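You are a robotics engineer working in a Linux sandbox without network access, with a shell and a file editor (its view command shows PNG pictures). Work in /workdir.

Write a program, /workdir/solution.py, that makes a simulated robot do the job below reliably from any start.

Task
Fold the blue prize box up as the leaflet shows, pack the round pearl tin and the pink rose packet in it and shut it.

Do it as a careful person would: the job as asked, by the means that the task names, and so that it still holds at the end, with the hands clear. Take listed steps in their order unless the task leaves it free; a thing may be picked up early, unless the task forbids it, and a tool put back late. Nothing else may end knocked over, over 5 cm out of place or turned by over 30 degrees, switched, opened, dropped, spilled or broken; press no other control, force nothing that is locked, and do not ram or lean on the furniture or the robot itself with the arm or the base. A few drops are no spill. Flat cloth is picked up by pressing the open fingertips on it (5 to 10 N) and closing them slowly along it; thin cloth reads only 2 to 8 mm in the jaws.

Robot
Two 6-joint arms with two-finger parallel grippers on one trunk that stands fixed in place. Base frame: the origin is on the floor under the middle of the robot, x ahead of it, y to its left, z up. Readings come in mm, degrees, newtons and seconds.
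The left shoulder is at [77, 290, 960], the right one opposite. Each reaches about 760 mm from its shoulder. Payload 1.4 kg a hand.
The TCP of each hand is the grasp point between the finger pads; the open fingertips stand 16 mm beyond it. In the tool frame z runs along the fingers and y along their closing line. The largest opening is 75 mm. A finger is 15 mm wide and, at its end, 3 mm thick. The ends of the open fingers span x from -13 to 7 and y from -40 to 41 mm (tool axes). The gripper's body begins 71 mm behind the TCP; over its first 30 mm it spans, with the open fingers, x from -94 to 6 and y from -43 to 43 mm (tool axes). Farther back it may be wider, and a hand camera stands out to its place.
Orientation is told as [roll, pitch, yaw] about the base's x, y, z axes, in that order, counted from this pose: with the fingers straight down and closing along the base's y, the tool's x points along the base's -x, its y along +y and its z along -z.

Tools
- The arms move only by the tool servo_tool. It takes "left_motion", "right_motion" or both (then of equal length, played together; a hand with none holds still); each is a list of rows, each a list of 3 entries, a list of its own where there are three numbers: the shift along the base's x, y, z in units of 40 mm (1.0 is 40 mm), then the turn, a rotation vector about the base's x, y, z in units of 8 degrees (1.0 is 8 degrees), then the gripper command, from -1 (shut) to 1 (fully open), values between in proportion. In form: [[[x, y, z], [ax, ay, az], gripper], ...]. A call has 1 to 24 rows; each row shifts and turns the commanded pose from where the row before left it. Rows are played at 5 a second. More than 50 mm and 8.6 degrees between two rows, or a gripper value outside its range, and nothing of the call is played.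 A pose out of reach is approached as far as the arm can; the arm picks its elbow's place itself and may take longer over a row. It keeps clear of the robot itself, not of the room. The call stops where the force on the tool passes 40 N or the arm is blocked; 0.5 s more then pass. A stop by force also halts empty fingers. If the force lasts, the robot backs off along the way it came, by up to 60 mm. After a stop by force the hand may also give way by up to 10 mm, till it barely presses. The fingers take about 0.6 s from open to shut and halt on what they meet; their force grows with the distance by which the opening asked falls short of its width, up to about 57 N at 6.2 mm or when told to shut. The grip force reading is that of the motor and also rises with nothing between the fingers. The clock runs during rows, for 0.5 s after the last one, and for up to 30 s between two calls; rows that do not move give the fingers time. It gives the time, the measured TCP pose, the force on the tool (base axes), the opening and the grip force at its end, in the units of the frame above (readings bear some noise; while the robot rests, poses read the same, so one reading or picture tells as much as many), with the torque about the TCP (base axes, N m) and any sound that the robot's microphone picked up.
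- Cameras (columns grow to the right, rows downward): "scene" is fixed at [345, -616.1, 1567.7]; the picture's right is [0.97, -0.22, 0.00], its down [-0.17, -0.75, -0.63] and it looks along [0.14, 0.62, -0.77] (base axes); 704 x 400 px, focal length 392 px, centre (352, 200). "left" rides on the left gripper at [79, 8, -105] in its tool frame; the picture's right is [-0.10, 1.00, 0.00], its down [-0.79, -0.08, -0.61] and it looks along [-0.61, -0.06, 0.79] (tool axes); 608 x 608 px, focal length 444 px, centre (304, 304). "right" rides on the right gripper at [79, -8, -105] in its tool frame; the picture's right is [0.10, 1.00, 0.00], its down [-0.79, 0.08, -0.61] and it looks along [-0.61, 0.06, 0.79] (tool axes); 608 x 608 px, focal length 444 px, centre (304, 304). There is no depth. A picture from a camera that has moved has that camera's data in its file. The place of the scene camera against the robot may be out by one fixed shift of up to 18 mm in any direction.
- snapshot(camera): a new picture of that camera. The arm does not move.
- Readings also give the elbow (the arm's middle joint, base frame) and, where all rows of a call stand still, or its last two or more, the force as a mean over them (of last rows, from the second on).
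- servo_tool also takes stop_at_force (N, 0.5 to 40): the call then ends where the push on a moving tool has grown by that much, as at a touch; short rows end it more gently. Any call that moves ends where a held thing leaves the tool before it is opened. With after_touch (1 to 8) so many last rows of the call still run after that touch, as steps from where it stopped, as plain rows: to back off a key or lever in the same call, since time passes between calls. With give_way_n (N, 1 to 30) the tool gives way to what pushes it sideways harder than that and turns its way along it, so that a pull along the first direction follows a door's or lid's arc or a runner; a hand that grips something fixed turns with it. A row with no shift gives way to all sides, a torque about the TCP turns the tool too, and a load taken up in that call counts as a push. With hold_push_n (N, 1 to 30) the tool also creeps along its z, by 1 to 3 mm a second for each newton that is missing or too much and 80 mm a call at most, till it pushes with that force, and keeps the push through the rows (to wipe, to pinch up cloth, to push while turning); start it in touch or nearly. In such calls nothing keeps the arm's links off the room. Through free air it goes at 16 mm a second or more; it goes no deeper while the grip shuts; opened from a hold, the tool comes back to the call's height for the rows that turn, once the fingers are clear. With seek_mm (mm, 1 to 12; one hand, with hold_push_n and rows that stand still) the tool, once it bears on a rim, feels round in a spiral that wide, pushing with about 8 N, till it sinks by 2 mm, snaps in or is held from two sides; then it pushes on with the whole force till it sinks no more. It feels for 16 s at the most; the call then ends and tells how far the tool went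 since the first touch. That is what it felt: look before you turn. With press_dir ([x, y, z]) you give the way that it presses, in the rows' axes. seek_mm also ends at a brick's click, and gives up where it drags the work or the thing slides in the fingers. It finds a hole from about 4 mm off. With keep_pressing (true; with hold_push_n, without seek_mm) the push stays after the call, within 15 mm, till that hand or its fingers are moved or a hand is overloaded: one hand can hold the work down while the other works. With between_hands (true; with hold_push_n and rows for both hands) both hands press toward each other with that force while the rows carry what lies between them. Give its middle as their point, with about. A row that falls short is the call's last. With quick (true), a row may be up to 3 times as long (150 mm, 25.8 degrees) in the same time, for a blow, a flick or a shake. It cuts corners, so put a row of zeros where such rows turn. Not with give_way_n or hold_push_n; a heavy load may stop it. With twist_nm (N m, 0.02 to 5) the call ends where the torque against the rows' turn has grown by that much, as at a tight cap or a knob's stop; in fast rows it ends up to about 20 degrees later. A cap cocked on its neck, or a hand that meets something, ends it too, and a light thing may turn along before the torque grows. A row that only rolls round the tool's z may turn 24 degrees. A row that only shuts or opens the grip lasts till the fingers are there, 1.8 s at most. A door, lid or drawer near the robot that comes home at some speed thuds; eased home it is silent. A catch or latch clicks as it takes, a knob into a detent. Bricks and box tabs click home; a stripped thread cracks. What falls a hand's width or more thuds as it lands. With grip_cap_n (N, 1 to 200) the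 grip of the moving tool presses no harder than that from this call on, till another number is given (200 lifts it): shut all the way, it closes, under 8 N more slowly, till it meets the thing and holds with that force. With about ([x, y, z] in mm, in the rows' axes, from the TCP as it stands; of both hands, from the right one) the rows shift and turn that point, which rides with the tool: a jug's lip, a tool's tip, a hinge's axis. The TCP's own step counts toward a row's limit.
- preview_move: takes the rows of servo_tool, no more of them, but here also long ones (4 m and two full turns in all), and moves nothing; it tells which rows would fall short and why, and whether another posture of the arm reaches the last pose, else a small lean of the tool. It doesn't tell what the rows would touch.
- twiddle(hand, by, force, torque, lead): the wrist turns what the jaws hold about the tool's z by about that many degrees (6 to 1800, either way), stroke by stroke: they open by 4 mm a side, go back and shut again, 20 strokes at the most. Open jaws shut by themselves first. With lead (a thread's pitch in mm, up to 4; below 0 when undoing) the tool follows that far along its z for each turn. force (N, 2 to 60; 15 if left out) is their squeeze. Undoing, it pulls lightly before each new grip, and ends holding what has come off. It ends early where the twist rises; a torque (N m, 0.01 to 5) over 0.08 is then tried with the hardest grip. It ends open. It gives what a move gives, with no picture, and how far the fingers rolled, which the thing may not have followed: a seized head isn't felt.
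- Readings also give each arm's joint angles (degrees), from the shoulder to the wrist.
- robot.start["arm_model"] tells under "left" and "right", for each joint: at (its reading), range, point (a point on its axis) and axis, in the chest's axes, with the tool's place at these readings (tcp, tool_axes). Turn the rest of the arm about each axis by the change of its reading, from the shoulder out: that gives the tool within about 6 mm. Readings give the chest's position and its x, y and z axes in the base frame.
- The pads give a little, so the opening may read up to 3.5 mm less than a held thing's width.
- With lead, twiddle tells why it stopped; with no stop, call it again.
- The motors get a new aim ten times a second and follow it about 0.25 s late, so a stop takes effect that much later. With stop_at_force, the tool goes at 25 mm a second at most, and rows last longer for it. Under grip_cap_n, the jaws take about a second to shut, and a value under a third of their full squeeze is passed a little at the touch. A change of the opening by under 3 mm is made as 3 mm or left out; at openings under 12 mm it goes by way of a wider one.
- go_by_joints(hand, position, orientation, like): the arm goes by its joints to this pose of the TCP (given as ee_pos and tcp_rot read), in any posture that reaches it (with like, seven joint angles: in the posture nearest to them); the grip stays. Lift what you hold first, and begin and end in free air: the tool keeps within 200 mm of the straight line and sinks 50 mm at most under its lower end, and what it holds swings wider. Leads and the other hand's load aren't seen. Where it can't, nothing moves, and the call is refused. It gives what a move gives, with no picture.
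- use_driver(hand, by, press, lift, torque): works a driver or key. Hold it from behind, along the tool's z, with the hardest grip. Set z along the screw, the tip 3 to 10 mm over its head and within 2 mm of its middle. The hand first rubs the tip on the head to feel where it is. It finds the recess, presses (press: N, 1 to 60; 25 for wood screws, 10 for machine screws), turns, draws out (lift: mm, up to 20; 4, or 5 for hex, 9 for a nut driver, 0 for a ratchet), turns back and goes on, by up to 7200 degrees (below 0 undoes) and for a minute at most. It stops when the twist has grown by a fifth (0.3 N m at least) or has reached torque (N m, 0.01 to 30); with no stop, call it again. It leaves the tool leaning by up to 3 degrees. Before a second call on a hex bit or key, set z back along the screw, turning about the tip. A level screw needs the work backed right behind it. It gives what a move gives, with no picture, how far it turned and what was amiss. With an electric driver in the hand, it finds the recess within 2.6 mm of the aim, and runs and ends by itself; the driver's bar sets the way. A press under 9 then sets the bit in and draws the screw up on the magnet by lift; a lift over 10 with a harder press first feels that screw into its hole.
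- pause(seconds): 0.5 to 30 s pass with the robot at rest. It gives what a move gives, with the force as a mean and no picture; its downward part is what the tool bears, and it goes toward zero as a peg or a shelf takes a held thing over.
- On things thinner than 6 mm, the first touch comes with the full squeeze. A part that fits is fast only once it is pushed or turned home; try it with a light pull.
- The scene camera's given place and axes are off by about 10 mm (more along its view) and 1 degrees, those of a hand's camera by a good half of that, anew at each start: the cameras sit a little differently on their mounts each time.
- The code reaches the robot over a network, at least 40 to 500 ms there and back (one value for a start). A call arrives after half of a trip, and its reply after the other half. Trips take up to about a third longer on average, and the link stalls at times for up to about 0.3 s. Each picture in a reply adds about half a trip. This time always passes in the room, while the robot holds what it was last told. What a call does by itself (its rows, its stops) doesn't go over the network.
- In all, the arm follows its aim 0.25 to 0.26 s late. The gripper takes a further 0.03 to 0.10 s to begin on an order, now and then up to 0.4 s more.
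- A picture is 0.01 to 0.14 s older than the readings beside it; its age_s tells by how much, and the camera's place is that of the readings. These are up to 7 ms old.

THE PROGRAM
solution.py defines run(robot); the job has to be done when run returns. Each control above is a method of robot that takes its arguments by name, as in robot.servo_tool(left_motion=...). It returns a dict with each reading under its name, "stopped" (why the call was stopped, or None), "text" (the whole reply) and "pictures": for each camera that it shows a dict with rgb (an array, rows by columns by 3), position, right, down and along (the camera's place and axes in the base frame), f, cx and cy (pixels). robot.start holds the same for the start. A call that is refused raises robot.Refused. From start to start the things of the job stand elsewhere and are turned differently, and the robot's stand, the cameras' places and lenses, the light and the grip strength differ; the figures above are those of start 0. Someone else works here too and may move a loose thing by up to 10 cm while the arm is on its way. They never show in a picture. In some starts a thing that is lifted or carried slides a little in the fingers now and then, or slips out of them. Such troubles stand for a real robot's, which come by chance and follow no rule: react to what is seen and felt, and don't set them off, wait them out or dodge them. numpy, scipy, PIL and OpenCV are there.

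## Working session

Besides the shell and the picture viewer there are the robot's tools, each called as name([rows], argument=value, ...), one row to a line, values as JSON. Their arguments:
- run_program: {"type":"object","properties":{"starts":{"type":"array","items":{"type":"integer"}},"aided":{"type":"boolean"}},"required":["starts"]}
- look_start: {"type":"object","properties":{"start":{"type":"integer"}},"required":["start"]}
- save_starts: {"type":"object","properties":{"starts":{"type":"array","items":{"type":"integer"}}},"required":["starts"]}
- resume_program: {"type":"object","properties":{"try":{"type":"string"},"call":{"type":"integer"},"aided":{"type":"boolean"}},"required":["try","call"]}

Start 0 reads:
time_s: 0.0
left_ee_pos: [306.4, 131.9, 961.8]
left_tcp_rot: [-0.5, -0.1, -0.1]
left_wrist_force: [-0.2, 0.2, -0.1]
left_moment: [0.01, 0.0, 0.01]
left_opening: 75.2
left_grasp_force: 0.0
left_joint angles: [29.9, 13.6, 0.0, 93.4, 72.7, 89.6, 29.8]
left_elbow: [131.0, 259.1, 1217.1]
right_ee_pos: [300.8, -146.0, 961.3]
right_tcp_rot: [0.3, -0.1, -0.1]
right_wrist_force: [0.0, 0.4, 0.1]
right_moment: [0.0, 0.01, 0.0]
right_opening: 75.2
right_grasp_force: 0.1
right_joint angles: [28.3, 11.2, 0.0, 96.5, 72.1, 89.8, 28.4]
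right_elbow: [122.9, -266.0, 1218.9]
chest position: [0.1, 0.0, 960.0]
chest axes: [[1.0, -0.0004, 0.0], [0.0004, 1.0, 0.0], [0.0, 0.0, 1.0]]
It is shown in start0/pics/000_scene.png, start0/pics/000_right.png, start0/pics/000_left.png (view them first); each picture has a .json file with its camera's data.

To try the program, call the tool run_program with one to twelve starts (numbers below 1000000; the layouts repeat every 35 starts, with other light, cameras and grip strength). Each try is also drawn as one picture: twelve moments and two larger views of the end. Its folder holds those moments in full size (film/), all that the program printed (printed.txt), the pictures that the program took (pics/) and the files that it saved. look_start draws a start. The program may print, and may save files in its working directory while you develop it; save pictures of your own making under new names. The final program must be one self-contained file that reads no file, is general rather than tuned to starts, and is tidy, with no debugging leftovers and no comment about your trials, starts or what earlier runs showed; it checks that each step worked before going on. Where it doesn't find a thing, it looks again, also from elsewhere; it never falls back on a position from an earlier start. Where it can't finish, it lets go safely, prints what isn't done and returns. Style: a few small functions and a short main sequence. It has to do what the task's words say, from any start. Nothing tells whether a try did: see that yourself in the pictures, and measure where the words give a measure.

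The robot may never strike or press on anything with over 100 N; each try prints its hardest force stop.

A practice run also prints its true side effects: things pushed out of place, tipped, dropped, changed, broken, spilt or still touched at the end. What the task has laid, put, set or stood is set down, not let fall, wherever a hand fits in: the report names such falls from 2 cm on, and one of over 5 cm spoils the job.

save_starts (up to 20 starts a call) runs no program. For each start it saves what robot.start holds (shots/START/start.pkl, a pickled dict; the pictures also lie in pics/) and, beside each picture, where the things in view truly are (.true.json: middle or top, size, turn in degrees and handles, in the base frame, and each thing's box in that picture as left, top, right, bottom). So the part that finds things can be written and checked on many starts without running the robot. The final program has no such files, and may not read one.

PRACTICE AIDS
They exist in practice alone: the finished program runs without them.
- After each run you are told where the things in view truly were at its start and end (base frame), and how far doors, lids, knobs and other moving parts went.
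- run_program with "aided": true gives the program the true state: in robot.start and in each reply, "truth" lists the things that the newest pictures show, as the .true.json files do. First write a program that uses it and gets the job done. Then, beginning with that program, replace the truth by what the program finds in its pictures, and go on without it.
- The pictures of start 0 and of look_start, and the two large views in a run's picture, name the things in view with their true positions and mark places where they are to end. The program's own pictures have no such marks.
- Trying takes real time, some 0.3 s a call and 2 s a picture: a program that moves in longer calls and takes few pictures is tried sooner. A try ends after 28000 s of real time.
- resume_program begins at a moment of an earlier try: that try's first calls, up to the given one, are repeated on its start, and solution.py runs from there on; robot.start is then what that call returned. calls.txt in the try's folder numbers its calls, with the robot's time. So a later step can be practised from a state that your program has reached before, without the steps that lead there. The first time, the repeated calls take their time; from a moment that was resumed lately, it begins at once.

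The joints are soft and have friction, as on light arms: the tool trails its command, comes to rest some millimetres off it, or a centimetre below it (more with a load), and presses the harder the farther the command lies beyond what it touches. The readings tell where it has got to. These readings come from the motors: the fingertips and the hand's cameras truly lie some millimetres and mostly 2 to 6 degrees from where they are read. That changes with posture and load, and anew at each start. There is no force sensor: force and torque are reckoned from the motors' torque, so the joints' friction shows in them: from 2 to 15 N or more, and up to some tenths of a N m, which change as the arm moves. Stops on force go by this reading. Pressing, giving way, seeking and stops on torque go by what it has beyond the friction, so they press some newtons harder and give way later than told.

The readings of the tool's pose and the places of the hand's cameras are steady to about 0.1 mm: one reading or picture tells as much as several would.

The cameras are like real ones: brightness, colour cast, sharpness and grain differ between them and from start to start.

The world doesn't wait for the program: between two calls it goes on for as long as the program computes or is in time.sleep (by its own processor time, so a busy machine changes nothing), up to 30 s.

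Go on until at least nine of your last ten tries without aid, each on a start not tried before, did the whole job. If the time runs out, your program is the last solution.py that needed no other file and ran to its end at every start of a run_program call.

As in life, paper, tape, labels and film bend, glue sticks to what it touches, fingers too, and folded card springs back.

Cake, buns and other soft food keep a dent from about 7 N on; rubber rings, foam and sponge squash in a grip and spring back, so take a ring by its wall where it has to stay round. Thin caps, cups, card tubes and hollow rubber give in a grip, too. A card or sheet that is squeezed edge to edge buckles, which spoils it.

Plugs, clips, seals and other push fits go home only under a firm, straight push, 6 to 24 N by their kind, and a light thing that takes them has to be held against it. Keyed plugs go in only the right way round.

```bash
cd /workdir; ls -laR . | head -50; cat start0/pics/*.json; nproc; free -g; python3 -V
```

```text
.:
total 16
drwxr-xr-x  4 agent agent 4096 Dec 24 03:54 .
drwxr-xr-x 22 root  root  4096 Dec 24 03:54 ..
drwxr-xr-x  2 agent agent 4096 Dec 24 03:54 pics
drwxr-xr-x  3 agent agent 4096 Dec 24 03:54 start0

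./pics:
total 8
drwxr-xr-x 2 agent agent 4096 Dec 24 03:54 .
drwxr-xr-x 4 agent agent 4096 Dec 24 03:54 ..

./start0:
total 12
drwxr-xr-x 3 agent agent 4096 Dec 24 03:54 .
drwxr-xr-x 4 agent agent 4096 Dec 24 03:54 ..
drwxr-xr-x 2 agent agent 4096 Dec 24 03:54 pics

./start0/pics:
total 1352
drwxr-xr-x 2 agent agent   4096 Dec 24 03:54 .
drwxr-xr-x 3 agent agent   4096 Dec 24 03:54 ..
-rw-r--r-- 1 agent agent    197 Jan  1  1970 000_left.json
-rw-r--r-- 1 agent agent 520486 Jan  1  1970 000_left.png
-rw-r--r-- 1 agent agent    196 Jan  1  1970 000_right.json
-rw-r--r-- 1 agent agent 472790 Jan  1  1970 000_right.png
-rw-r--r-- 1 agent agent    196 Jan  1  1970 000_scene.json
-rw-r--r-- 1 agent agent 363635 Jan  1  1970 000_scene.png
{"position": [225.9, 140.3, 1067.3], "right": [0.0982, 0.9951, -0.0099], "down": [0.7858, -0.0715, 0.6144], "along": [0.6107, -0.0681, -0.789], "f": 443.7, "cx": 304.0, "cy": 304.0, "age_s": 0.044}{"position": [221.8, -154.6, 1065.3], "right": [-0.0965, 0.9954, 0.0041], "down": [0.7856, 0.0736, 0.6144], "along": [0.6112, 0.0625, -0.789], "f": 443.7, "cx": 304.0, "cy": 304.0, "age_s": 0.048}{"position": [345.0, -616.1, 1567.7], "right": [0.9746, -0.2238, 0.0], "down": [-0.1731, -0.7537, -0.6341], "along": [0.1419, 0.618, -0.7733], "f": 391.8, "cx": 352.0, "cy": 200.0, "age_s": 0.028}2
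               total        used        free      shared  buff/cache   available
Mem:               3           0           3           0           0           3
Swap:              0           0           0
Python 3.13.15
```

View /workdir/start0/pics/000_scene.png

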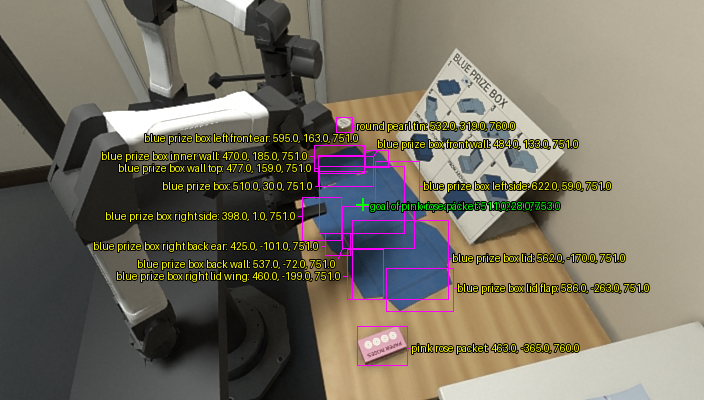

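View /workdir/start0/pics/000_right.png

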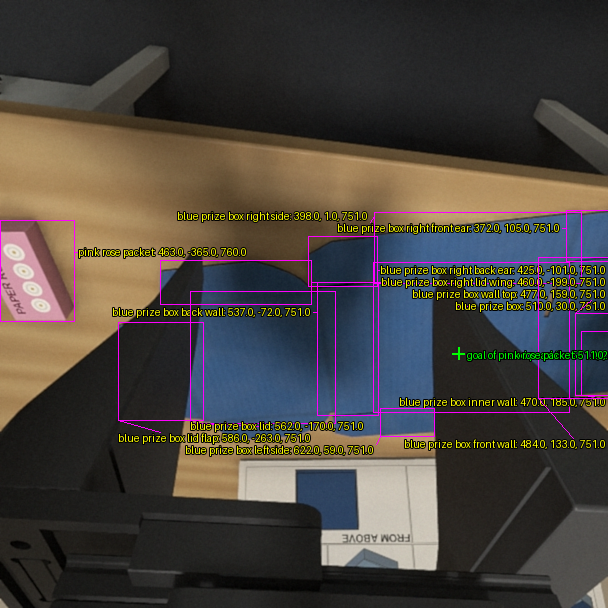

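View /workdir/start0/pics/000_left.png

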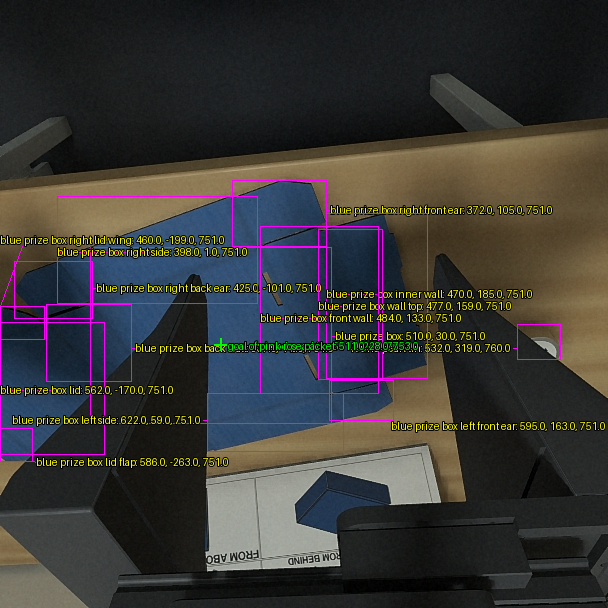

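save_starts(starts=[0,1,2,3,4,5,6,7,8,9,10,11,12,13,14,15,16,17,18,19])

```text
shots/0: start.pkl, pics/000_scene.true.json, pics/000_right.true.json, pics/000_left.true.json
shots/1: start.pkl, pics/000_scene.true.json, pics/000_right.true.json, pics/000_left.true.json
shots/2: start.pkl, pics/000_scene.true.json, pics/000_right.true.json, pics/000_left.true.json
shots/3: start.pkl, pics/000_scene.true.json, pics/000_right.true.json, pics/000_left.true.json
shots/4: start.pkl, pics/000_scene.true.json, pics/000_right.true.json, pics/000_left.true.json
shots/5: start.pkl, pics/000_scene.true.json, pics/000_right.true.json, pics/000_left.true.json
shots/6: start.pkl, pics/000_scene.true.json, pics/000_right.true.json, pics/000_left.true.json
shots/7: start.pkl, pics/000_scene.true.json, pics/000_right.true.json, pics/000_left.true.json
shots/8: start.pkl, pics/000_scene.true.json, pics/000_right.true.json, pics/000_left.true.json
shots/9: start.pkl, pics/000_scene.true.json, pics/000_right.true.json, pics/000_left.true.json
shots/10: start.pkl, pics/000_scene.true.json, pics/000_right.true.json, pics/000_left.true.json
shots/11: start.pkl, pics/000_scene.true.json, pics/000_right.true.json, pics/000_left.true.json
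shots/12: start.pkl, pics/000_scene.true.json, pics/000_right.true.json, pics/000_left.true.json
shots/13: start.pkl, pics/000_scene.true.json, pics/000_right.true.json, pics/000_left.true.json
shots/14: start.pkl, pics/000_scene.true.json, pics/000_right.true.json, pics/000_left.true.json
shots/15: start.pkl, pics/000_scene.true.json, pics/000_right.true.json, pics/000_left.true.json
shots/16: start.pkl, pics/000_scene.true.json, pics/000_right.true.json, pics/000_left.true.json
shots/17: start.pkl, pics/000_scene.true.json, pics/000_right.true.json, pics/000_left.true.json
shots/18: start.pkl, pics/000_scene.true.json, pics/000_right.true.json, pics/000_left.true.json
shots/19: start.pkl, pics/000_scene.true.json, pics/000_right.true.json, pics/000_left.true.json
```

```bash
cd /workdir; ls shots/0/pics; python3 -c "
import json,pickle
print(json.dumps(json.load(open('shots/0/pics/000_scene.true.json')),indent=None))
s=pickle.load(open('shots/0/start.pkl','rb'))
for k,v in s.items():
    if k!='pictures': print(k,':',v)
print({k:list(v.keys()) for k,v in s['pictures'].items()})
"; pip list 2>/dev/null
```

```text
000_left.json
000_left.png
000_left.true.json
000_right.json
000_right.png
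000_right.true.json
000_scene.json
000_scene.png
000_scene.true.json
{"time_s": 0.0, "things": [{"name": "blue prize box", "centre": [510.0, 30.0, 751.0], "size": [183.0, 163.0, 3.0], "yaw": -166.0, "tilt": 0, "foot_top_z": [750.0, 753.0], "box": [319, 166, 404, 233]}, {"name": "round pearl tin", "centre": [532.0, 319.0, 760.0], "size": [50.0, 50.0, 20.0], "yaw": -54.0, "tilt": 0, "foot_top_z": [750.0, 769.0], "box": [336, 117, 352, 132]}, {"name": "blue prize box inside", "top": [511.0, 28.0, 753.0], "size": [156.0, 126.0], "yaw": -166.0}, {"name": "pink rose packet", "centre": [463.0, -365.0, 760.0], "size": [90.0, 45.0, 20.0], "yaw": -173.0, "tilt": 0, "foot_top_z": [750.0, 770.0], "box": [357, 326, 407, 365]}, {"name": "blue prize box right front ear", "centre": [372.0, 105.0, 751.0], "handles": [[370.0, 128.0, 751.0]], "moves": "turns", "axis": [0.97, 0.25, 0.0], "pivot": [378.0, 77.0, 751.0], "now": -0.0, "shut_open": [90.0, 0.0]}, {"name": "blue prize box right back ear", "centre": [425.0, -101.0, 751.0], "handles": [[434.0, -119.0, 751.0]], "moves": "turns", "axis": [-0.97, -0.25, 0.0], "pivot": [417.0, -75.0, 751.0], "now": 0.0, "shut_open": [90.0, 0.0], "box": [325, 233, 350, 255]}, {"name": "blue prize box right side", "centre": [398.0, 1.0, 751.0], "moves": "turns", "axis": [-0.25, 0.97, 0.0], "pivot": [422.0, 7.0, 751.0], "now": 0.0, "shut_open": [90.0, 0.0], "box": [302, 197, 341, 240]}, {"name": "blue prize box right lid wing", "centre": [460.0, -199.0, 751.0], "handles": [[450.0, -213.0, 751.0]], "moves": "turns", "axis": [-0.25, 0.97, 0.0], "pivot": [478.0, -191.0, 751.0], "now": 0.0, "shut_open": [90.0, 0.0], "box": [347, 249, 383, 299]}, {"name": "blue prize box inner wall", "centre": [470.0, 185.0, 751.0], "handles": [[467.0, 200.0, 751.0]], "moves":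 "turns", "axis": [0.97, 0.25, 0.0], "pivot": [476.0, 162.0, 751.0], "now": 0.0, "shut_open": [90.0, 0.0], "box": [314, 145, 364, 171]}, {"name": "blue prize box wall top", "centre": [477.0, 159.0, 751.0], "moves": "turns", "axis": [0.97, 0.25, 0.0], "pivot": [478.0, 156.0, 751.0], "now": -0.0, "shut_open": [90.0, 0.0], "box": [318, 155, 364, 173]}, {"name": "blue prize box front wall", "centre": [484.0, 133.0, 751.0], "moves": "turns", "axis": [0.97, 0.25, 0.0], "pivot": [490.0, 109.0, 751.0], "now": -0.0, "shut_open": [90.0, 0.0], "box": [318, 156, 373, 186]}, {"name": "blue prize box back wall", "centre": [537.0, -72.0, 751.0], "moves": "turns", "axis": [-0.97, -0.25, 0.0], "pivot": [531.0, -49.0, 751.0], "now": -0.0, "shut_open": [90.0, 0.0], "box": [342, 206, 414, 248]}, {"name": "blue prize box lid", "centre": [562.0, -170.0, 751.0], "moves": "turns", "axis": [-0.97, -0.25, 0.0], "pivot": [543.0, -95.0, 751.0], "now": 0.0, "shut_open": [90.0, 0.0], "box": [352, 220, 448, 299]}, {"name": "blue prize box left front ear", "centre": [595.0, 163.0, 751.0], "handles": [[580.0, 183.0, 751.0]], "moves": "turns", "axis": [0.97, 0.25, 0.0], "pivot": [603.0, 135.0, 751.0], "now": -0.0, "shut_open": [90.0, 0.0], "box": [365, 150, 388, 167]}, {"name": "blue prize box lid flap", "centre": [586.0, -263.0, 751.0], "handles": [[589.0, -275.0, 751.0]], "moves": "turns", "axis": [-0.97, -0.25, 0.0], "pivot": [581.0, -244.0, 751.0], "now": 0.0, "shut_open": [90.0, 0.0], "box": [386, 268, 453, 311]}, {"name": "blue prize box left side", "centre": [622.0, 59.0, 751.0], "moves": "turns", "axis": [0.25, -0.97, 0.0], "pivot": [599.0, 53.0, 751.0], "now": 0.0, "shut_open": [90.0, 0.0], "box": [375, 161, 419, 206]}]}
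stopped : None
text : time_s: 0.0
left_ee_pos: [306.4, 131.9, 961.8]
left_tcp_rot: [-0.5, -0.1, -0.1]
left_wrist_force: [-0.2, 0.2, -0.1]
left_moment: [0.01, 0.0, 0.01]
left_opening: 75.2
left_grasp_force: 0.0
left_joint angles: [29.9, 13.6, 0.0, 93.4, 72.7, 89.6, 29.8]
left_elbow: [131.0, 259.1, 1217.1]
right_ee_pos: [300.8, -146.0, 961.3]
right_tcp_rot: [0.3, -0.1, -0.1]
right_wrist_force: [0.0, 0.4, 0.1]
right_moment: [0.0, 0.01, 0.0]
right_opening: 75.2
right_grasp_force: 0.1
right_joint angles: [28.3, 11.2, 0.0, 96.5, 72.1, 89.8, 28.4]
right_elbow: [122.9, -266.0, 1218.9]
chest position: [0.1, 0.0, 960.0]
chest axes: [[1.0, -0.0004, 0.0], [0.0004, 1.0, 0.0], [0.0, 0.0, 1.0]]
time_s : 0.0
left_ee_pos : [306.4, 131.9, 961.8]
left_tcp_rot : [-0.5, -0.1, -0.1]
left_wrist_force : [-0.2, 0.2, -0.1]
left_moment : [0.01, 0.0, 0.01]
left_opening : 75.2
left_grasp_force : 0.0
left_joint angles : [29.9, 13.6, 0.0, 93.4, 72.7, 89.6, 29.8]
left_elbow : [131.0, 259.1, 1217.1]
right_ee_pos : [300.8, -146.0, 961.3]
right_tcp_rot : [0.3, -0.1, -0.1]
right_wrist_force : [0.0, 0.4, 0.1]
right_moment : [0.0, 0.01, 0.0]
right_opening : 75.2
right_grasp_force : 0.1
right_joint angles : [28.3, 11.2, 0.0, 96.5, 72.1, 89.8, 28.4]
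right_elbow : [122.9, -266.0, 1218.9]
chest position : [0.1, 0.0, 960.0]
chest axes : [[1.0, -0.0004, 0.0], [0.0004, 1.0, 0.0], [0.0, 0.0, 1.0]]
arm_model : {'left': {'at': [29.89, 13.63, 0.0, 93.38, 72.68, 89.58, 29.81], 'range': [[-148.0, 173.0], [-88.0, 118.0], [0.0, 0.0], [2.0, 175.0], [-88.0, 88.0], [2.0, 178.0], [-118.0, 118.0]], 'point': [[60.0, 300.0, -40.9], [77.3, 290.0, 0.0], [77.3, 290.0, 0.0], [131.3, 259.0, 256.6], [349.6, 133.5, 242.3], [384.2, 113.7, 168.5], [350.0, 133.0, 133.0]], 'axis': [[0.0, 0.0, -1.0], [0.4983, 0.867, 0.0], [0.0, 0.0, 0.0], [0.4983, 0.867, 0.0], [0.4983, 0.867, 0.0], [0.867, -0.4983, 0.0054], [-0.001, 0.0091, 1.0]], 'slides': [False, False, False, False, False, False, False], 'tcp': [306.1, 131.9, 1.9], 'tool_axes': [[-1.0, 0.0015, -0.001], [0.0015, 1.0, -0.0091], [0.001, -0.0091, -1.0]]}, 'right': {'at': [28.31, 11.22, 0.0, 96.46, 72.12, 89.77, 28.42], 'range': [[-148.0, 173.0], [-88.0, 118.0], [0.0, 0.0], [2.0, 175.0], [-88.0, 88.0], [2.0, 178.0], [-118.0, 118.0]], 'point': [[60.0, -300.0, -40.9], [77.6, -290.5, 0.0], [77.6, -290.5, 0.0], [122.8, -266.1, 259.0], [344.4, -146.8, 241.7], [379.4, -128.0, 167.9], [344.7, -146.5, 132.4]], 'axis': [[0.0, 0.0, 1.0], [-0.4742, 0.8804, 0.0], [0.0, 0.0, 0.0], [-0.4742, 0.8804, 0.0], [-0.4742, 0.8804, 0.0], [-0.8804, -0.4742, -0.0037], [0.0014, 0.0052, -1.0]], 'slides': [False, False, False, False, False, False, False], 'tcp': [300.8, -145.7, 1.4], 'tool_axes': [[-1.0, 0.0019, -0.0014], [0.0019, 1.0, 0.0052], [0.0014, 0.0052, -1.0]]}}
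{'scene': ['position', 'right', 'down', 'along', 'f', 'cx', 'cy', 'age_s', 'rgb'], 'right': ['position', 'right', 'down', 'along', 'f', 'cx', 'cy', 'age_s', 'rgb'], 'left': ['position', 'right', 'down', 'along', 'f', 'cx', 'cy', 'age_s', 'rgb']}
```

save_starts(starts=[20,21,22,23,24,25,26,27,28,29,30,31,32,33,34])

```text
shots/20: start.pkl, pics/000_scene.true.json, pics/000_right.true.json, pics/000_left.true.json
shots/21: start.pkl, pics/000_scene.true.json, pics/000_right.true.json, pics/000_left.true.json
shots/22: start.pkl, pics/000_scene.true.json, pics/000_right.true.json, pics/000_left.true.json
shots/23: start.pkl, pics/000_scene.true.json, pics/000_right.true.json, pics/000_left.true.json
shots/24: start.pkl, pics/000_scene.true.json, pics/000_right.true.json, pics/000_left.true.json
shots/25: start.pkl, pics/000_scene.true.json, pics/000_right.true.json, pics/000_left.true.json
shots/26: start.pkl, pics/000_scene.true.json, pics/000_right.true.json, pics/000_left.true.json
shots/27: start.pkl, pics/000_scene.true.json, pics/000_right.true.json, pics/000_left.true.json
shots/28: start.pkl, pics/000_scene.true.json, pics/000_right.true.json, pics/000_left.true.json
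shots/29: start.pkl, pics/000_scene.true.json, pics/000_right.true.json, pics/000_left.true.json
shots/30: start.pkl, pics/000_scene.true.json, pics/000_right.true.json, pics/000_left.true.json
shots/31: start.pkl, pics/000_scene.true.json, pics/000_right.true.json, pics/000_left.true.json
shots/32: start.pkl, pics/000_scene.true.json, pics/000_right.true.json, pics/000_left.true.json
shots/33: start.pkl, pics/000_scene.true.json, pics/000_right.true.json, pics/000_left.true.json
shots/34: start.pkl, pics/000_scene.true.json, pics/000_right.true.json, pics/000_left.true.json
```

```bash
cd /workdir; python3 -c "
import json,pickle,numpy as np
for i in range(35):
    th={}
    for c in ['scene','left','right']:
        for t in json.load(open(f'shots/{i}/pics/000_{c}.true.json'))['things']:
            th[t['name']]=t
    s=pickle.load(open(f'shots/{i}/start.pkl','rb'))
    b=th['blue prize box']
    others={k:(v['centre'],v['size'],v['yaw']) for k,v in th.items() if 'blue prize' not in k}
    print(i,b['centre'],b['size'],b['yaw'],others, s['pictures']['scene']['position'], s['chest position'])
"
python3 -c "
from PIL import Image
for k in range(3):
    im=Image.new('RGB',(704*3,400*4))
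    for j in range(12):
        i=k*12+j
        if i<35: im.paste(Image.open(f'/workdir/shots/{i}/pics/000_scene.png'),((j%3)*704,(j//3)*400))
    im.save(f'/workdir/pics/m{k}.png')
im=Image.open('/workdir/shots/0/pics/000_scene.png').crop((280,30,600,390)).resize((1280,1440),Image.LANCZOS); im.save('/workdir/pics/z.png')
"; python3 -c "import cv2,scipy,numpy;print(cv2.__version__,scipy.__version__,numpy.__version__)"; python3 -c "import mujoco"; python3 -c "import matplotlib"
```

```text
0 [510.0, 30.0, 751.0] [183.0, 163.0, 3.0] -166.0 {'round pearl tin': ([532.0, 319.0, 760.0], [50.0, 50.0, 20.0], -54.0), 'pink rose packet': ([463.0, -365.0, 760.0], [90.0, 45.0, 20.0], -173.0)} [ 345.  -616.1 1567.7] [0.1, 0.0, 960.0]
1 [383.0, -78.0, 751.0] [183.0, 163.0, 3.0] 151.0 {'round pearl tin': ([453.0, 231.0, 760.0], [50.0, 50.0, 20.0], -177.0), 'pink rose packet': ([453.0, -501.0, 760.0], [90.0, 45.0, 20.0], 139.0)} [ -538.7 -1667.   2072.2] [0.2, -0.1, 960.0]
2 [470.0, -106.0, 751.0] [183.0, 163.0, 3.0] 177.0 {'round pearl tin': ([621.0, 237.0, 760.0], [50.0, 50.0, 20.0], -172.0), 'pink rose packet': ([664.0, -393.0, 760.0], [90.0, 45.0, 20.0], -22.0)} [ -37.1  722.3 1844.4] [0.1, 0.3, 960.0]
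3 [419.0, 14.0, 751.0] [183.0, 163.0, 3.0] 173.0 {'round pearl tin': ([435.0, 370.0, 760.0], [50.0, 50.0, 20.0], -79.0), 'pink rose packet': ([495.0, -351.0, 760.0], [90.0, 45.0, 20.0], -138.0)} [ 152.  -192.8 1725.7] [-0.1, -0.0, 959.9]
4 [330.0, -57.0, 751.0] [183.0, 163.0, 3.0] -178.0 {'round pearl tin': ([327.0, 187.0, 760.0], [50.0, 50.0, 20.0], 16.0), 'pink rose packet': ([402.0, -496.0, 760.0], [90.0, 45.0, 20.0], 110.0)} [-297.1 -986.5 1546.2] [0.1, 0.1, 960.0]
5 [317.0, -15.0, 751.0] [183.0, 163.0, 3.0] 176.0 {'round pearl tin': ([344.0, 264.0, 760.0], [50.0, 50.0, 20.0], -54.0)} [  92.   588.7 1405. ] [0.0, 0.0, 960.0]
6 [426.0, 33.0, 751.0] [183.0, 163.0, 3.0] 157.0 {'pink rose packet': ([572.0, -250.0, 760.0], [90.0, 45.0, 20.0], 158.0)} [ 165.5 -734.7 1809. ] [-0.1, -0.1, 960.0]
4.12.0 1.16.1 2.3.5Traceback (most recent call last):
  File "<string>", line 10, in <module>
    others={k:(v['centre'],v['size'],v['yaw']) for k,v in th.items() if 'blue prize' not in k}
                           ~^^^^^^^^
KeyError: 'size'
Traceback (most recent call last):
  File "<string>", line 1, in <module>
    import matplotlib
ModuleNotFoundError: No module named 'matplotlib'
```

View /workdir/pics/m0.png

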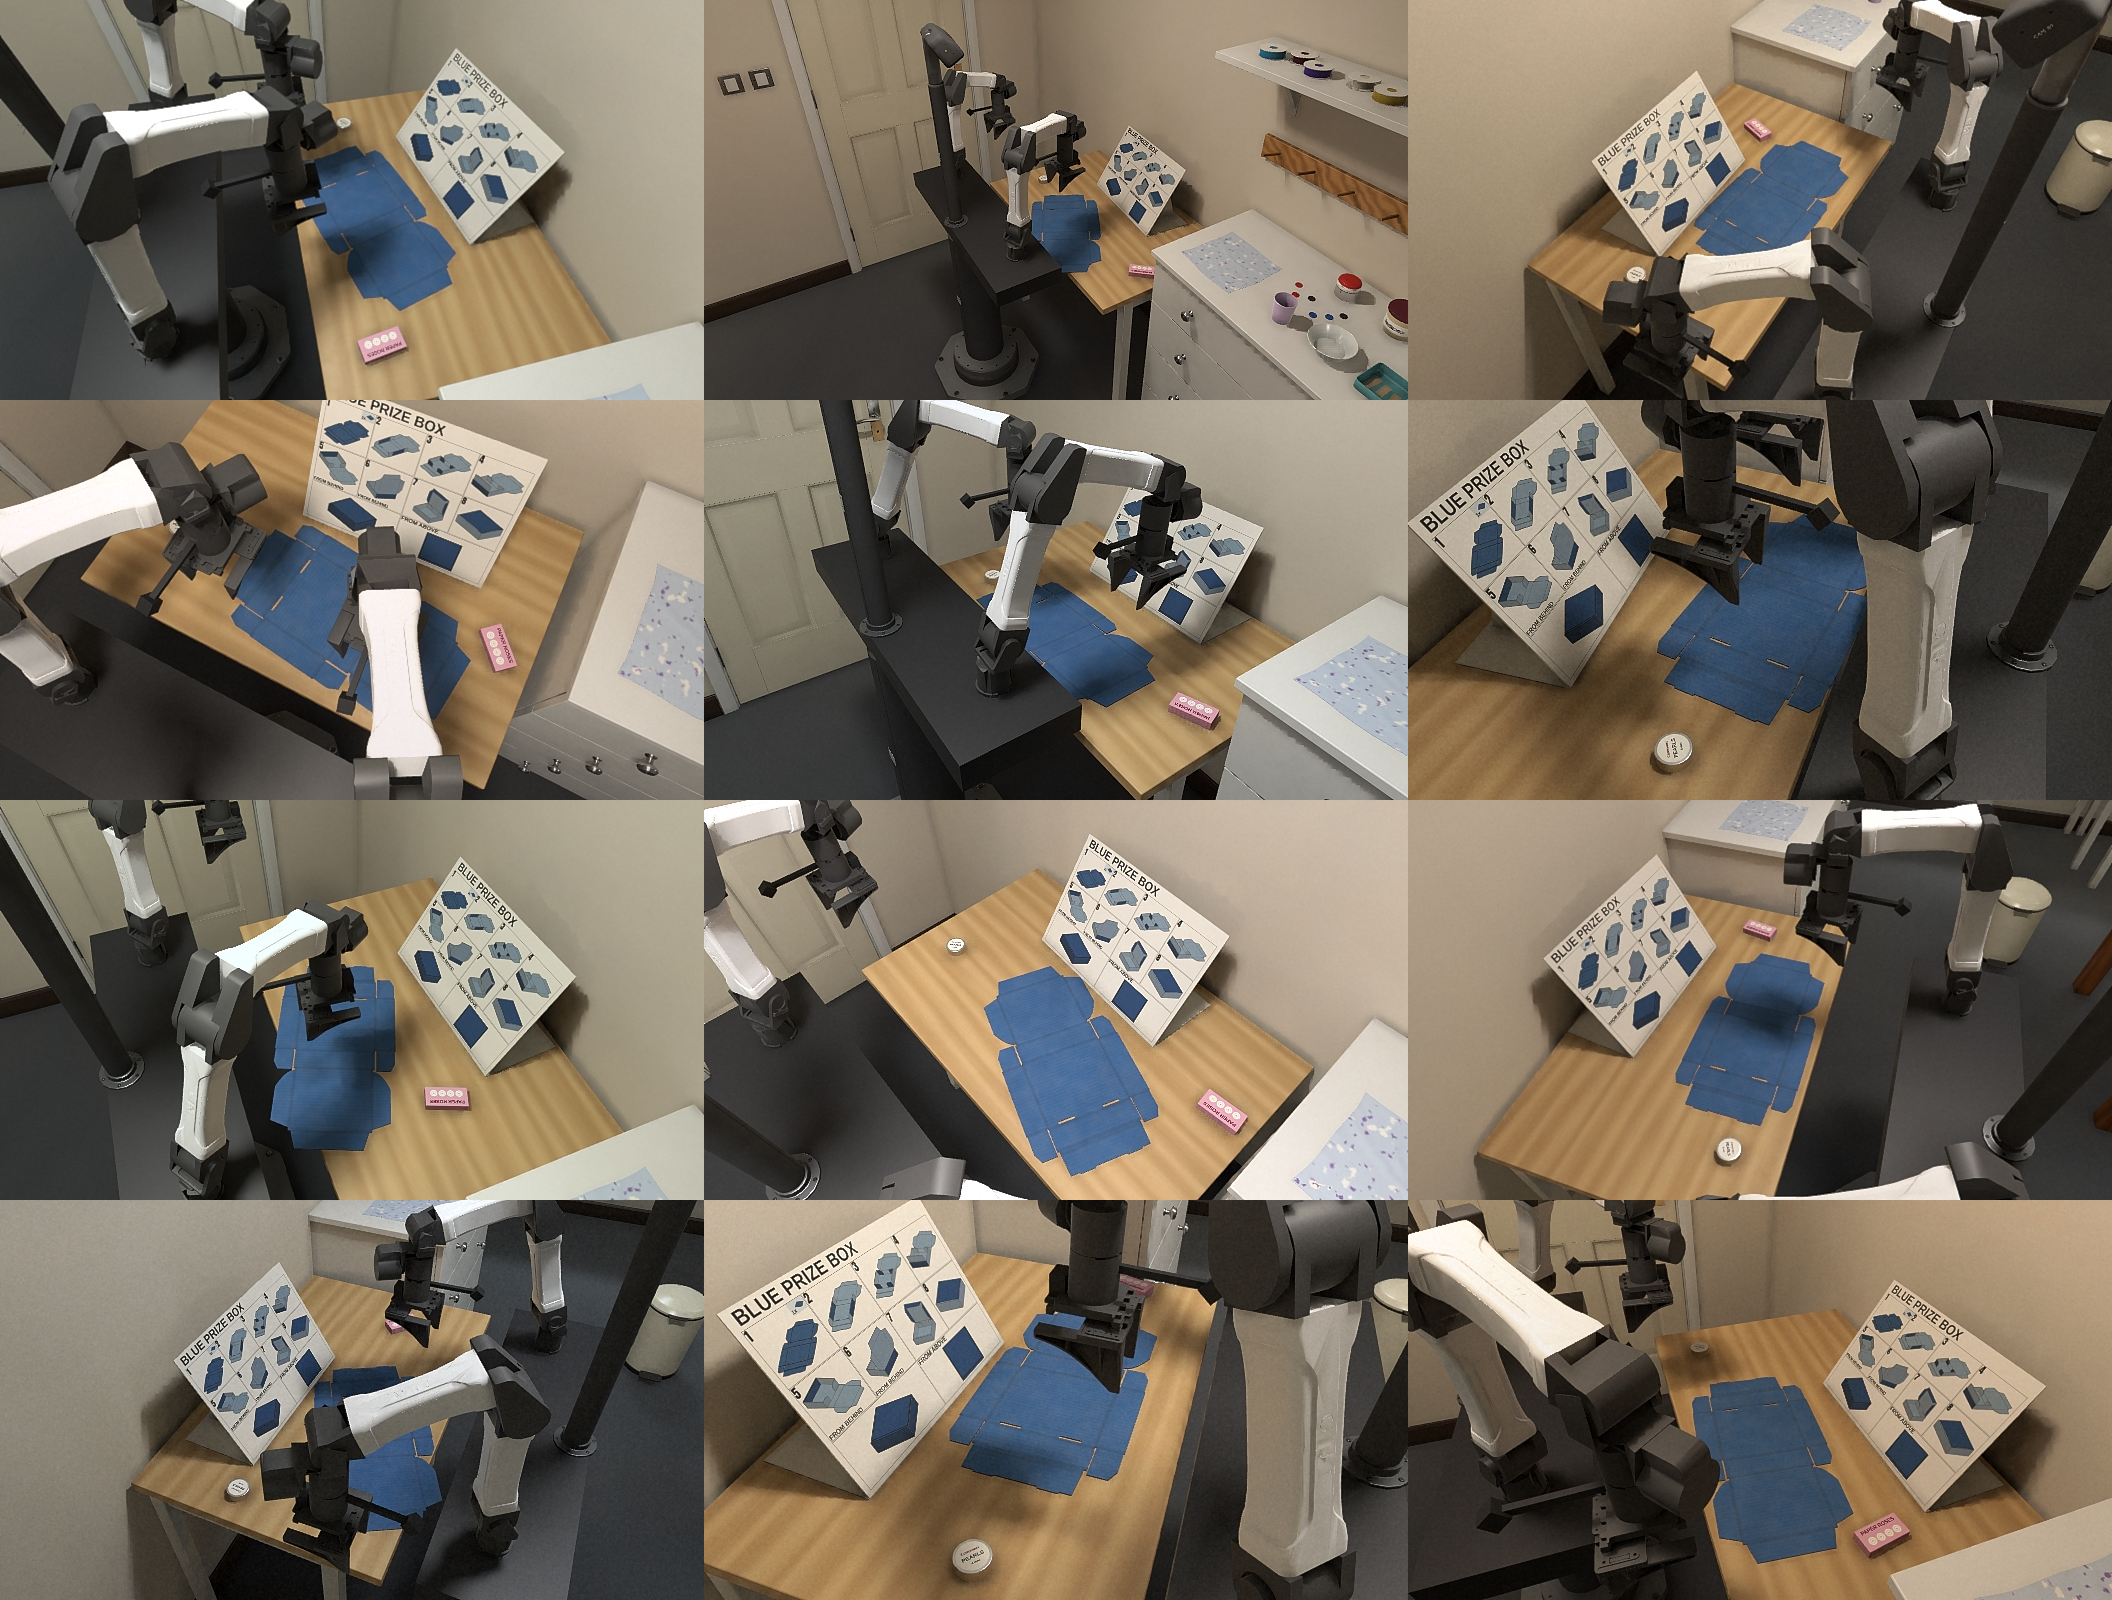

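View /workdir/pics/z.png

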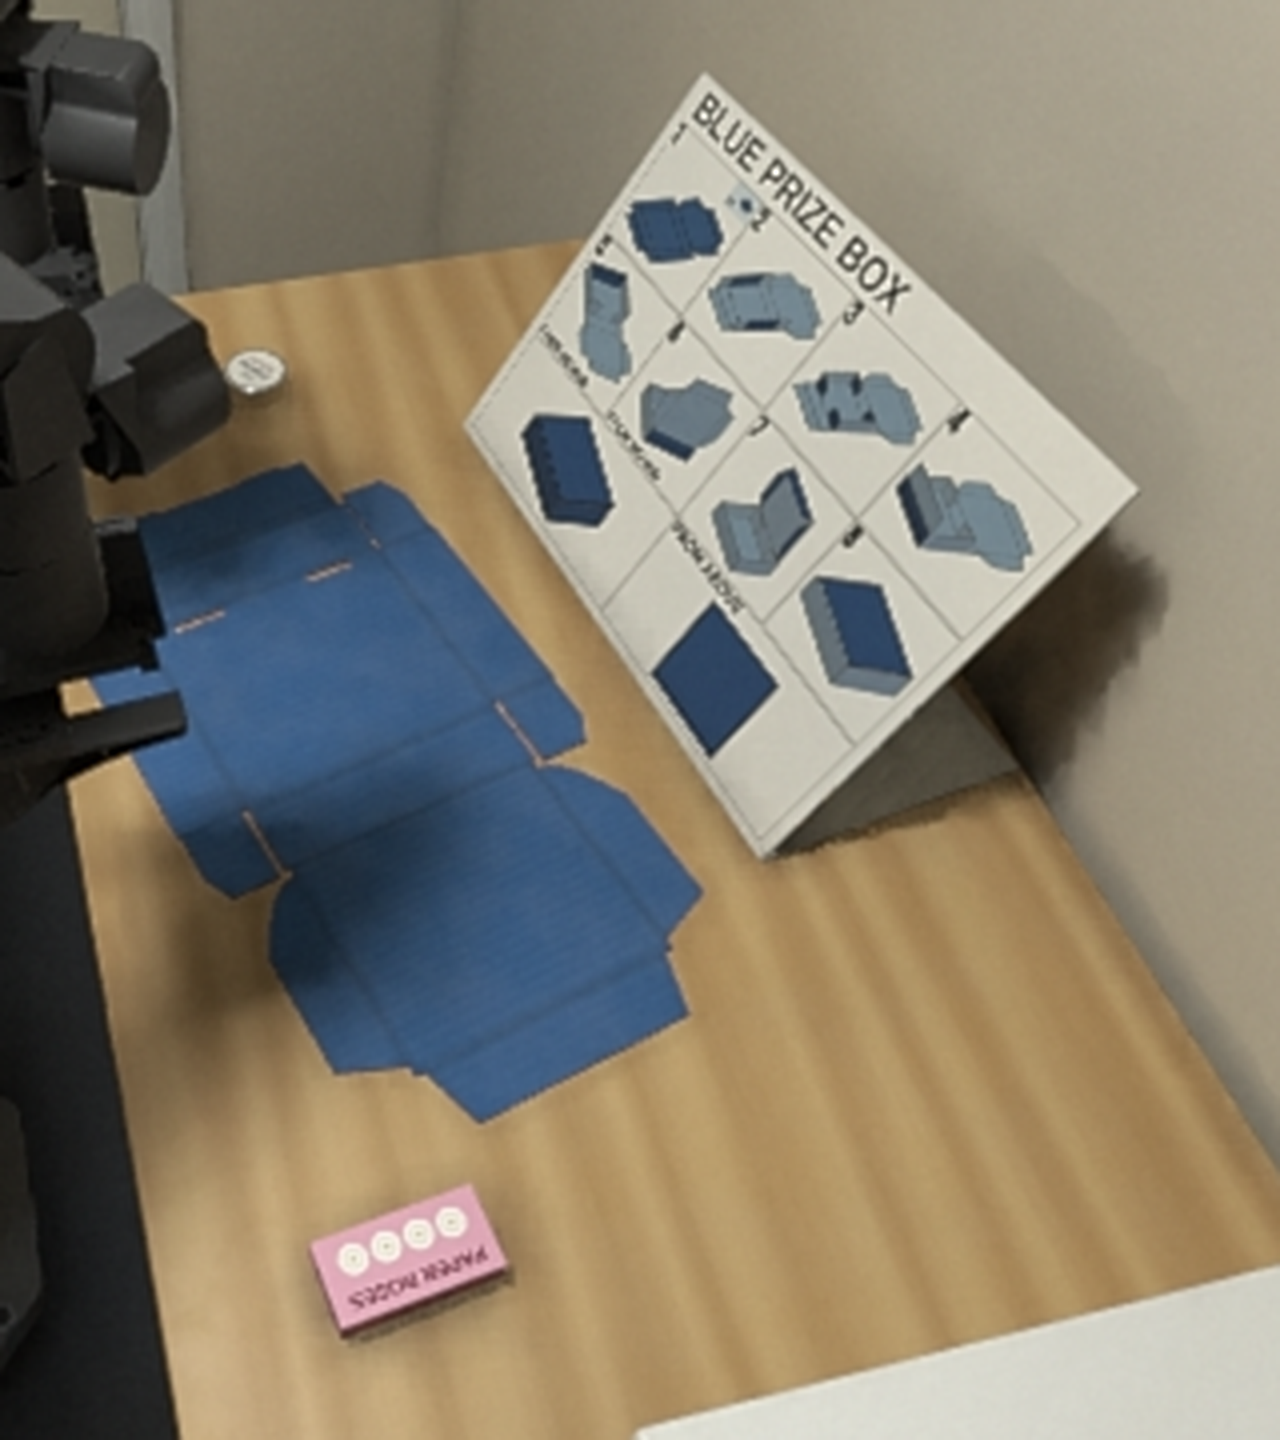

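```bash
mkdir -p /workdir/dev; cd /workdir; cat > solution.py <<'EOF'
import numpy as np, time, pickle, os
from scipy.spatial.transform import Rotation as Rot
R0=np.diag([-1.,1,-1])
def rmat(rpy): return Rot.from_euler('xyz',rpy,degrees=True).as_matrix()@R0
def run(robot):
    s=robot.start
    print(os.getcwd())
    cmd={h:(np.array(s[h+'_ee_pos']),rmat(s[h+'_tcp_rot'])) for h in('left','right')}
    def move(h,p,rpy,g=1,**k):
        p0,r0=cmd[h]; r1=rmat(rpy); d=np.array(p)-p0; w=Rot.from_matrix(r1@r0.T).as_rotvec(degrees=True)
        n=int(max(1,np.ceil(np.linalg.norm(d)/30),np.ceil(np.linalg.norm(w)/7)))
        t=time.time()
        r=robot.servo_tool(**{h+'_motion':[[list(d/n/40),list(w/n/8),g]]*n},**k)
        cmd[h]=(np.array(p,float),r1)
        print('CMD',h,p,rpy,'real',time.time()-t); print(r['text']); print(r.keys(), r['pictures'].keys())
        return r
    move('left',[330,250,1000],[0,0,0])
    move('right',[400,-50,960],[0,-20,14])
    r=robot.snapshot(camera='right'); print(r['text'], r.keys())
    move('right',[520,-20,930],[0,-20,14])
    r=robot.snapshot(camera='right')
    move('right',[520,-20,930],[0,-20,14],-1)
    move('right',[520,-20,930],[0,-20,14],-1)
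    r=robot.snapshot(camera='right')
    move('right',[300,-200,960],[0,0,0],1)
    move('right',[300,-100,960],[0,-45,90],1)
    move('left',[300,50,1000],[0,0,0],-1)
    r=robot.snapshot(camera='right')
    move('left',[300,50,1000],[0,0,-90],-1)
    r=robot.snapshot(camera='right')
    move('left',[300,50,1000],[0,0,-90],1)
    r=robot.snapshot(camera='right')
    r=robot.snapshot(camera='scene')
    print(robot.preview_move(left_motion=[[[10,0,0],[0,0,0],1]]))
EOF
```

```text
(no output)
```

run_program(starts=[0], aided=true)

```text
start 0: the program ran to its end; ended at 24 s after 18 calls; force stops 0; side effects: none; picture: runs/003_start0/film.png
truly, at the start (base frame, mm): blue prize box middle [510.0, 30.0, 751.0], turned -166.0 degrees; round pearl tin middle [532.0, 319.0, 760.0], turned -54.0 degrees; blue prize box inside top [511.0, 28.0, 753.0], turned -166.0 degrees; pink rose packet middle [463.0, -365.0, 760.0], turned -173.0 degrees; blue prize box right front ear middle [372.0, 105.0, 751.0], turned to -0.0 degrees (shut 90.0, open 0.0); blue prize box right back ear middle [425.0, -101.0, 751.0], turned to 0.0 degrees (shut 90.0, open 0.0); blue prize box right side middle [398.0, 1.0, 751.0], turned to 0.0 degrees (shut 90.0, open 0.0); blue prize box right lid wing middle [460.0, -199.0, 751.0], turned to 0.0 degrees (shut 90.0, open 0.0); blue prize box inner wall middle [470.0, 185.0, 751.0], turned to 0.0 degrees (shut 90.0, open 0.0); blue prize box wall top middle [477.0, 159.0, 751.0], turned to -0.0 degrees (shut 90.0, open 0.0); blue prize box front wall middle [484.0, 133.0, 751.0], turned to -0.0 degrees (shut 90.0, open 0.0); blue prize box back wall middle [537.0, -72.0, 751.0], turned to -0.0 degrees (shut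 90.0, open 0.0); blue prize box lid middle [562.0, -170.0, 751.0], turned to 0.0 degrees (shut 90.0, open 0.0); blue prize box left front ear middle [595.0, 163.0, 751.0], turned to -0.0 degrees (shut 90.0, open 0.0); blue prize box lid flap middle [586.0, -263.0, 751.0], turned to 0.0 degrees (shut 90.0, open 0.0); blue prize box left side middle [622.0, 59.0, 751.0], turned to 0.0 degrees (shut 90.0, open 0.0)
truly, at the end (base frame, mm): blue prize box middle [510.0, 30.0, 751.0], turned -166.0 degrees; round pearl tin middle [532.0, 319.0, 760.0], turned -54.0 degrees; blue prize box inside top [511.0, 28.0, 753.0], turned -166.0 degrees; pink rose packet middle [463.0, -365.0, 760.0], turned -173.0 degrees; blue prize box right back ear middle [425.0, -101.0, 751.0], turned to 0.0 degrees (shut 90.0, open 0.0); blue prize box right side middle [398.0, 1.0, 751.0], turned to 0.0 degrees (shut 90.0, open 0.0); blue prize box right front ear middle [372.0, 105.0, 751.0], turned to -0.0 degrees (shut 90.0, open 0.0); blue prize box right lid wing middle [460.0, -199.0, 751.0], turned to 0.0 degrees (shut 90.0, open 0.0); blue prize box front wall middle [484.0, 133.0, 751.0], turned to -0.0 degrees (shut 90.0, open 0.0); blue prize box wall top middle [477.0, 159.0, 751.0], turned to -0.0 degrees (shut 90.0, open 0.0); blue prize box inner wall middle [470.0, 185.0, 751.0], turned to 0.0 degrees (shut 90.0, open 0.0); blue prize box back wall middle [537.0, -72.0, 751.0], turned to -0.0 degrees (shut 90.0, open 0.0); blue prize box lid middle [562.0, -170.0, 751.0], turned to 0.0 degrees (shut 90.0, open 0.0); blue prize box left front ear middle [595.0, 163.0, 751.0], turned to -0.0 degrees (shut 90.0, open 0.0); blue prize box lid flap middle [586.0, -263.0, 751.0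], turned to 0.0 degrees (shut 90.0, open 0.0); blue prize box left side middle [622.0, 59.0, 751.0], turned to 0.0 degrees (shut 90.0, open 0.0)
truly, parts that move: blue prize box right front ear turns from 90 (shut) to 0 (open) degrees: -0 at the start, -0 to -0 on the way, -0 at the end; blue prize box right back ear turns from 90 (shut) to 0 (open) degrees: 0 at the start, 0 to 0 on the way, 0 at the end; blue prize box right side turns from 90 (shut) to 0 (open) degrees: 0 at the start, 0 to 0 on the way, 0 at the end; blue prize box right lid wing turns from 90 (shut) to 0 (open) degrees: 0 at the start, 0 to 0 on the way, 0 at the end; blue prize box inner wall turns from 90 (shut) to 0 (open) degrees: 0 at the start, 0 to 0 on the way, 0 at the end; blue prize box wall top turns from 90 (shut) to 0 (open) degrees: -0 at the start, -0 to -0 on the way, -0 at the end; blue prize box front wall turns from 90 (shut) to 0 (open) degrees: -0 at the start, -0 to -0 on the way, -0 at the end; blue prize box back wall turns from 90 (shut) to 0 (open) degrees: -0 at the start, -0 to -0 on the way, -0 at the end
 {'name': 'blue prize box right back ear', 'centre': [425.0, -101.0, 751.0], 'handles': [[434.0, -119.0, 751.0]], 'moves': 'turns', 'axis': [-0.97, -0.25, 0.0], 'pivot': [417.0, -75.0, 751.0], 'now': 0.0, 'shut_open': [90.0, 0.0]}, {'name': 'blue prize box right side', 'centre': [398.0, 1.0, 751.0], 'moves': 'turns', 'axis': [-0.25, 0.97, 0.0], 'pivot': [422.0, 7.0, 751.0], 'now': 0.0, 'shut_open': [90.0, 0.0]}, {'name': 'blue prize box right front ear', 'centre': [372.0, 105.0, 751.0], 'handles': [[370.0, 128.0, 751.0]], 'moves': 'turns', 'axis': [0.97, 0.25, 0.0], 'pivot': [378.0, 77.0, 751.0], 'now': -0.0, 'shut_open': [90.0, 0.0]}, {'name': 'blue prize box right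 lid wing', 'centre': [460.0, -199.0, 751.0], 'handles': [[450.0, -213.0, 751.0]], 'moves': 'turns', 'axis': [-0.25, 0.97, 0.0], 'pivot': [478.0, -191.0, 751.0], 'now': 0.0, 'shut_open': [90.0, 0.0]}, {'name': 'blue prize box front wall', 'centre': [484.0, 133.0, 751.0], 'moves': 'turns', 'axis': [0.97, 0.25, 0.0], 'pivot': [490.0, 109.0, 751.0], 'now': -0.0, 'shut_open': [90.0, 0.0]}, {'name': 'blue prize box wall top', 'centre': [477.0, 159.0, 751.0], 'moves': 'turns', 'axis': [0.97, 0.25, 0.0], 'pivot': [478.0, 156.0, 751.0], 'now': -0.0, 'shut_open': [90.0, 0.0]}, {'name': 'blue prize box inner wall', 'centre': [470.0, 185.0, 751.0], 'handles': [[467.0, 200.0, 751.0]], 'moves': 'turns', 'axis': [0.97, 0.25, 0.0], 'pivot': [476.0, 162.0, 751.0], 'now': 0.0, 'shut_open': [90.0, 0.0]}, {'name': 'blue prize box back wall', 'centre': [537.0, -72.0, 751.0], 'moves': 'turns', 'axis': [-0.97, -0.25, 0.0], 'pivot': [531.0, -49.0, 751.0], 'now': -0.0, 'shut_open': [90.0, 0.0]}, {'name': 'blue prize box lid', 'centre': [562.0, -170.0, 751.0], 'moves': 'turns', 'axis': [-0.97, -0.25, 0.0], 'pivot': [543.0, -95.0, 751.0], 'now': 0.0, 'shut_open': [90.0, 0.0]}, {'name': 'blue prize box left front ear', 'centre': [595.0, 163.0, 751.0], 'handles': [[580.0, 183.0, 751.0]], 'moves': 'turns', 'axis': [0.97, 0.25, 0.0], 'pivot': [603.0, 135.0, 751.0], 'now': -0.0, 'shut_open': [90.0, 0.0]}, {'name': 'blue prize box lid flap', 'centre': [586.0, -263.0, 751.0], 'handles': [[589.0, -275.0, 751.0]], 'moves': 'turns', 'axis': [-0.97, -0.25, 0.0], 'pivot': [581.0, -244.0, 751.0], 'now': 0.0, 'shut_open': [90.0, 0.0]}, {'name': 'blue prize box left side', 'centre': [622.0, 59.0, 751.0], 'moves': 'turns', 'axis': [0.25, -0.97, 0.0], 'pivot': [599.0, 53.0, 751.0], 'now': 0.0, 'shut_open': [90.0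, 0.0]}], 'pictures': {}}
```

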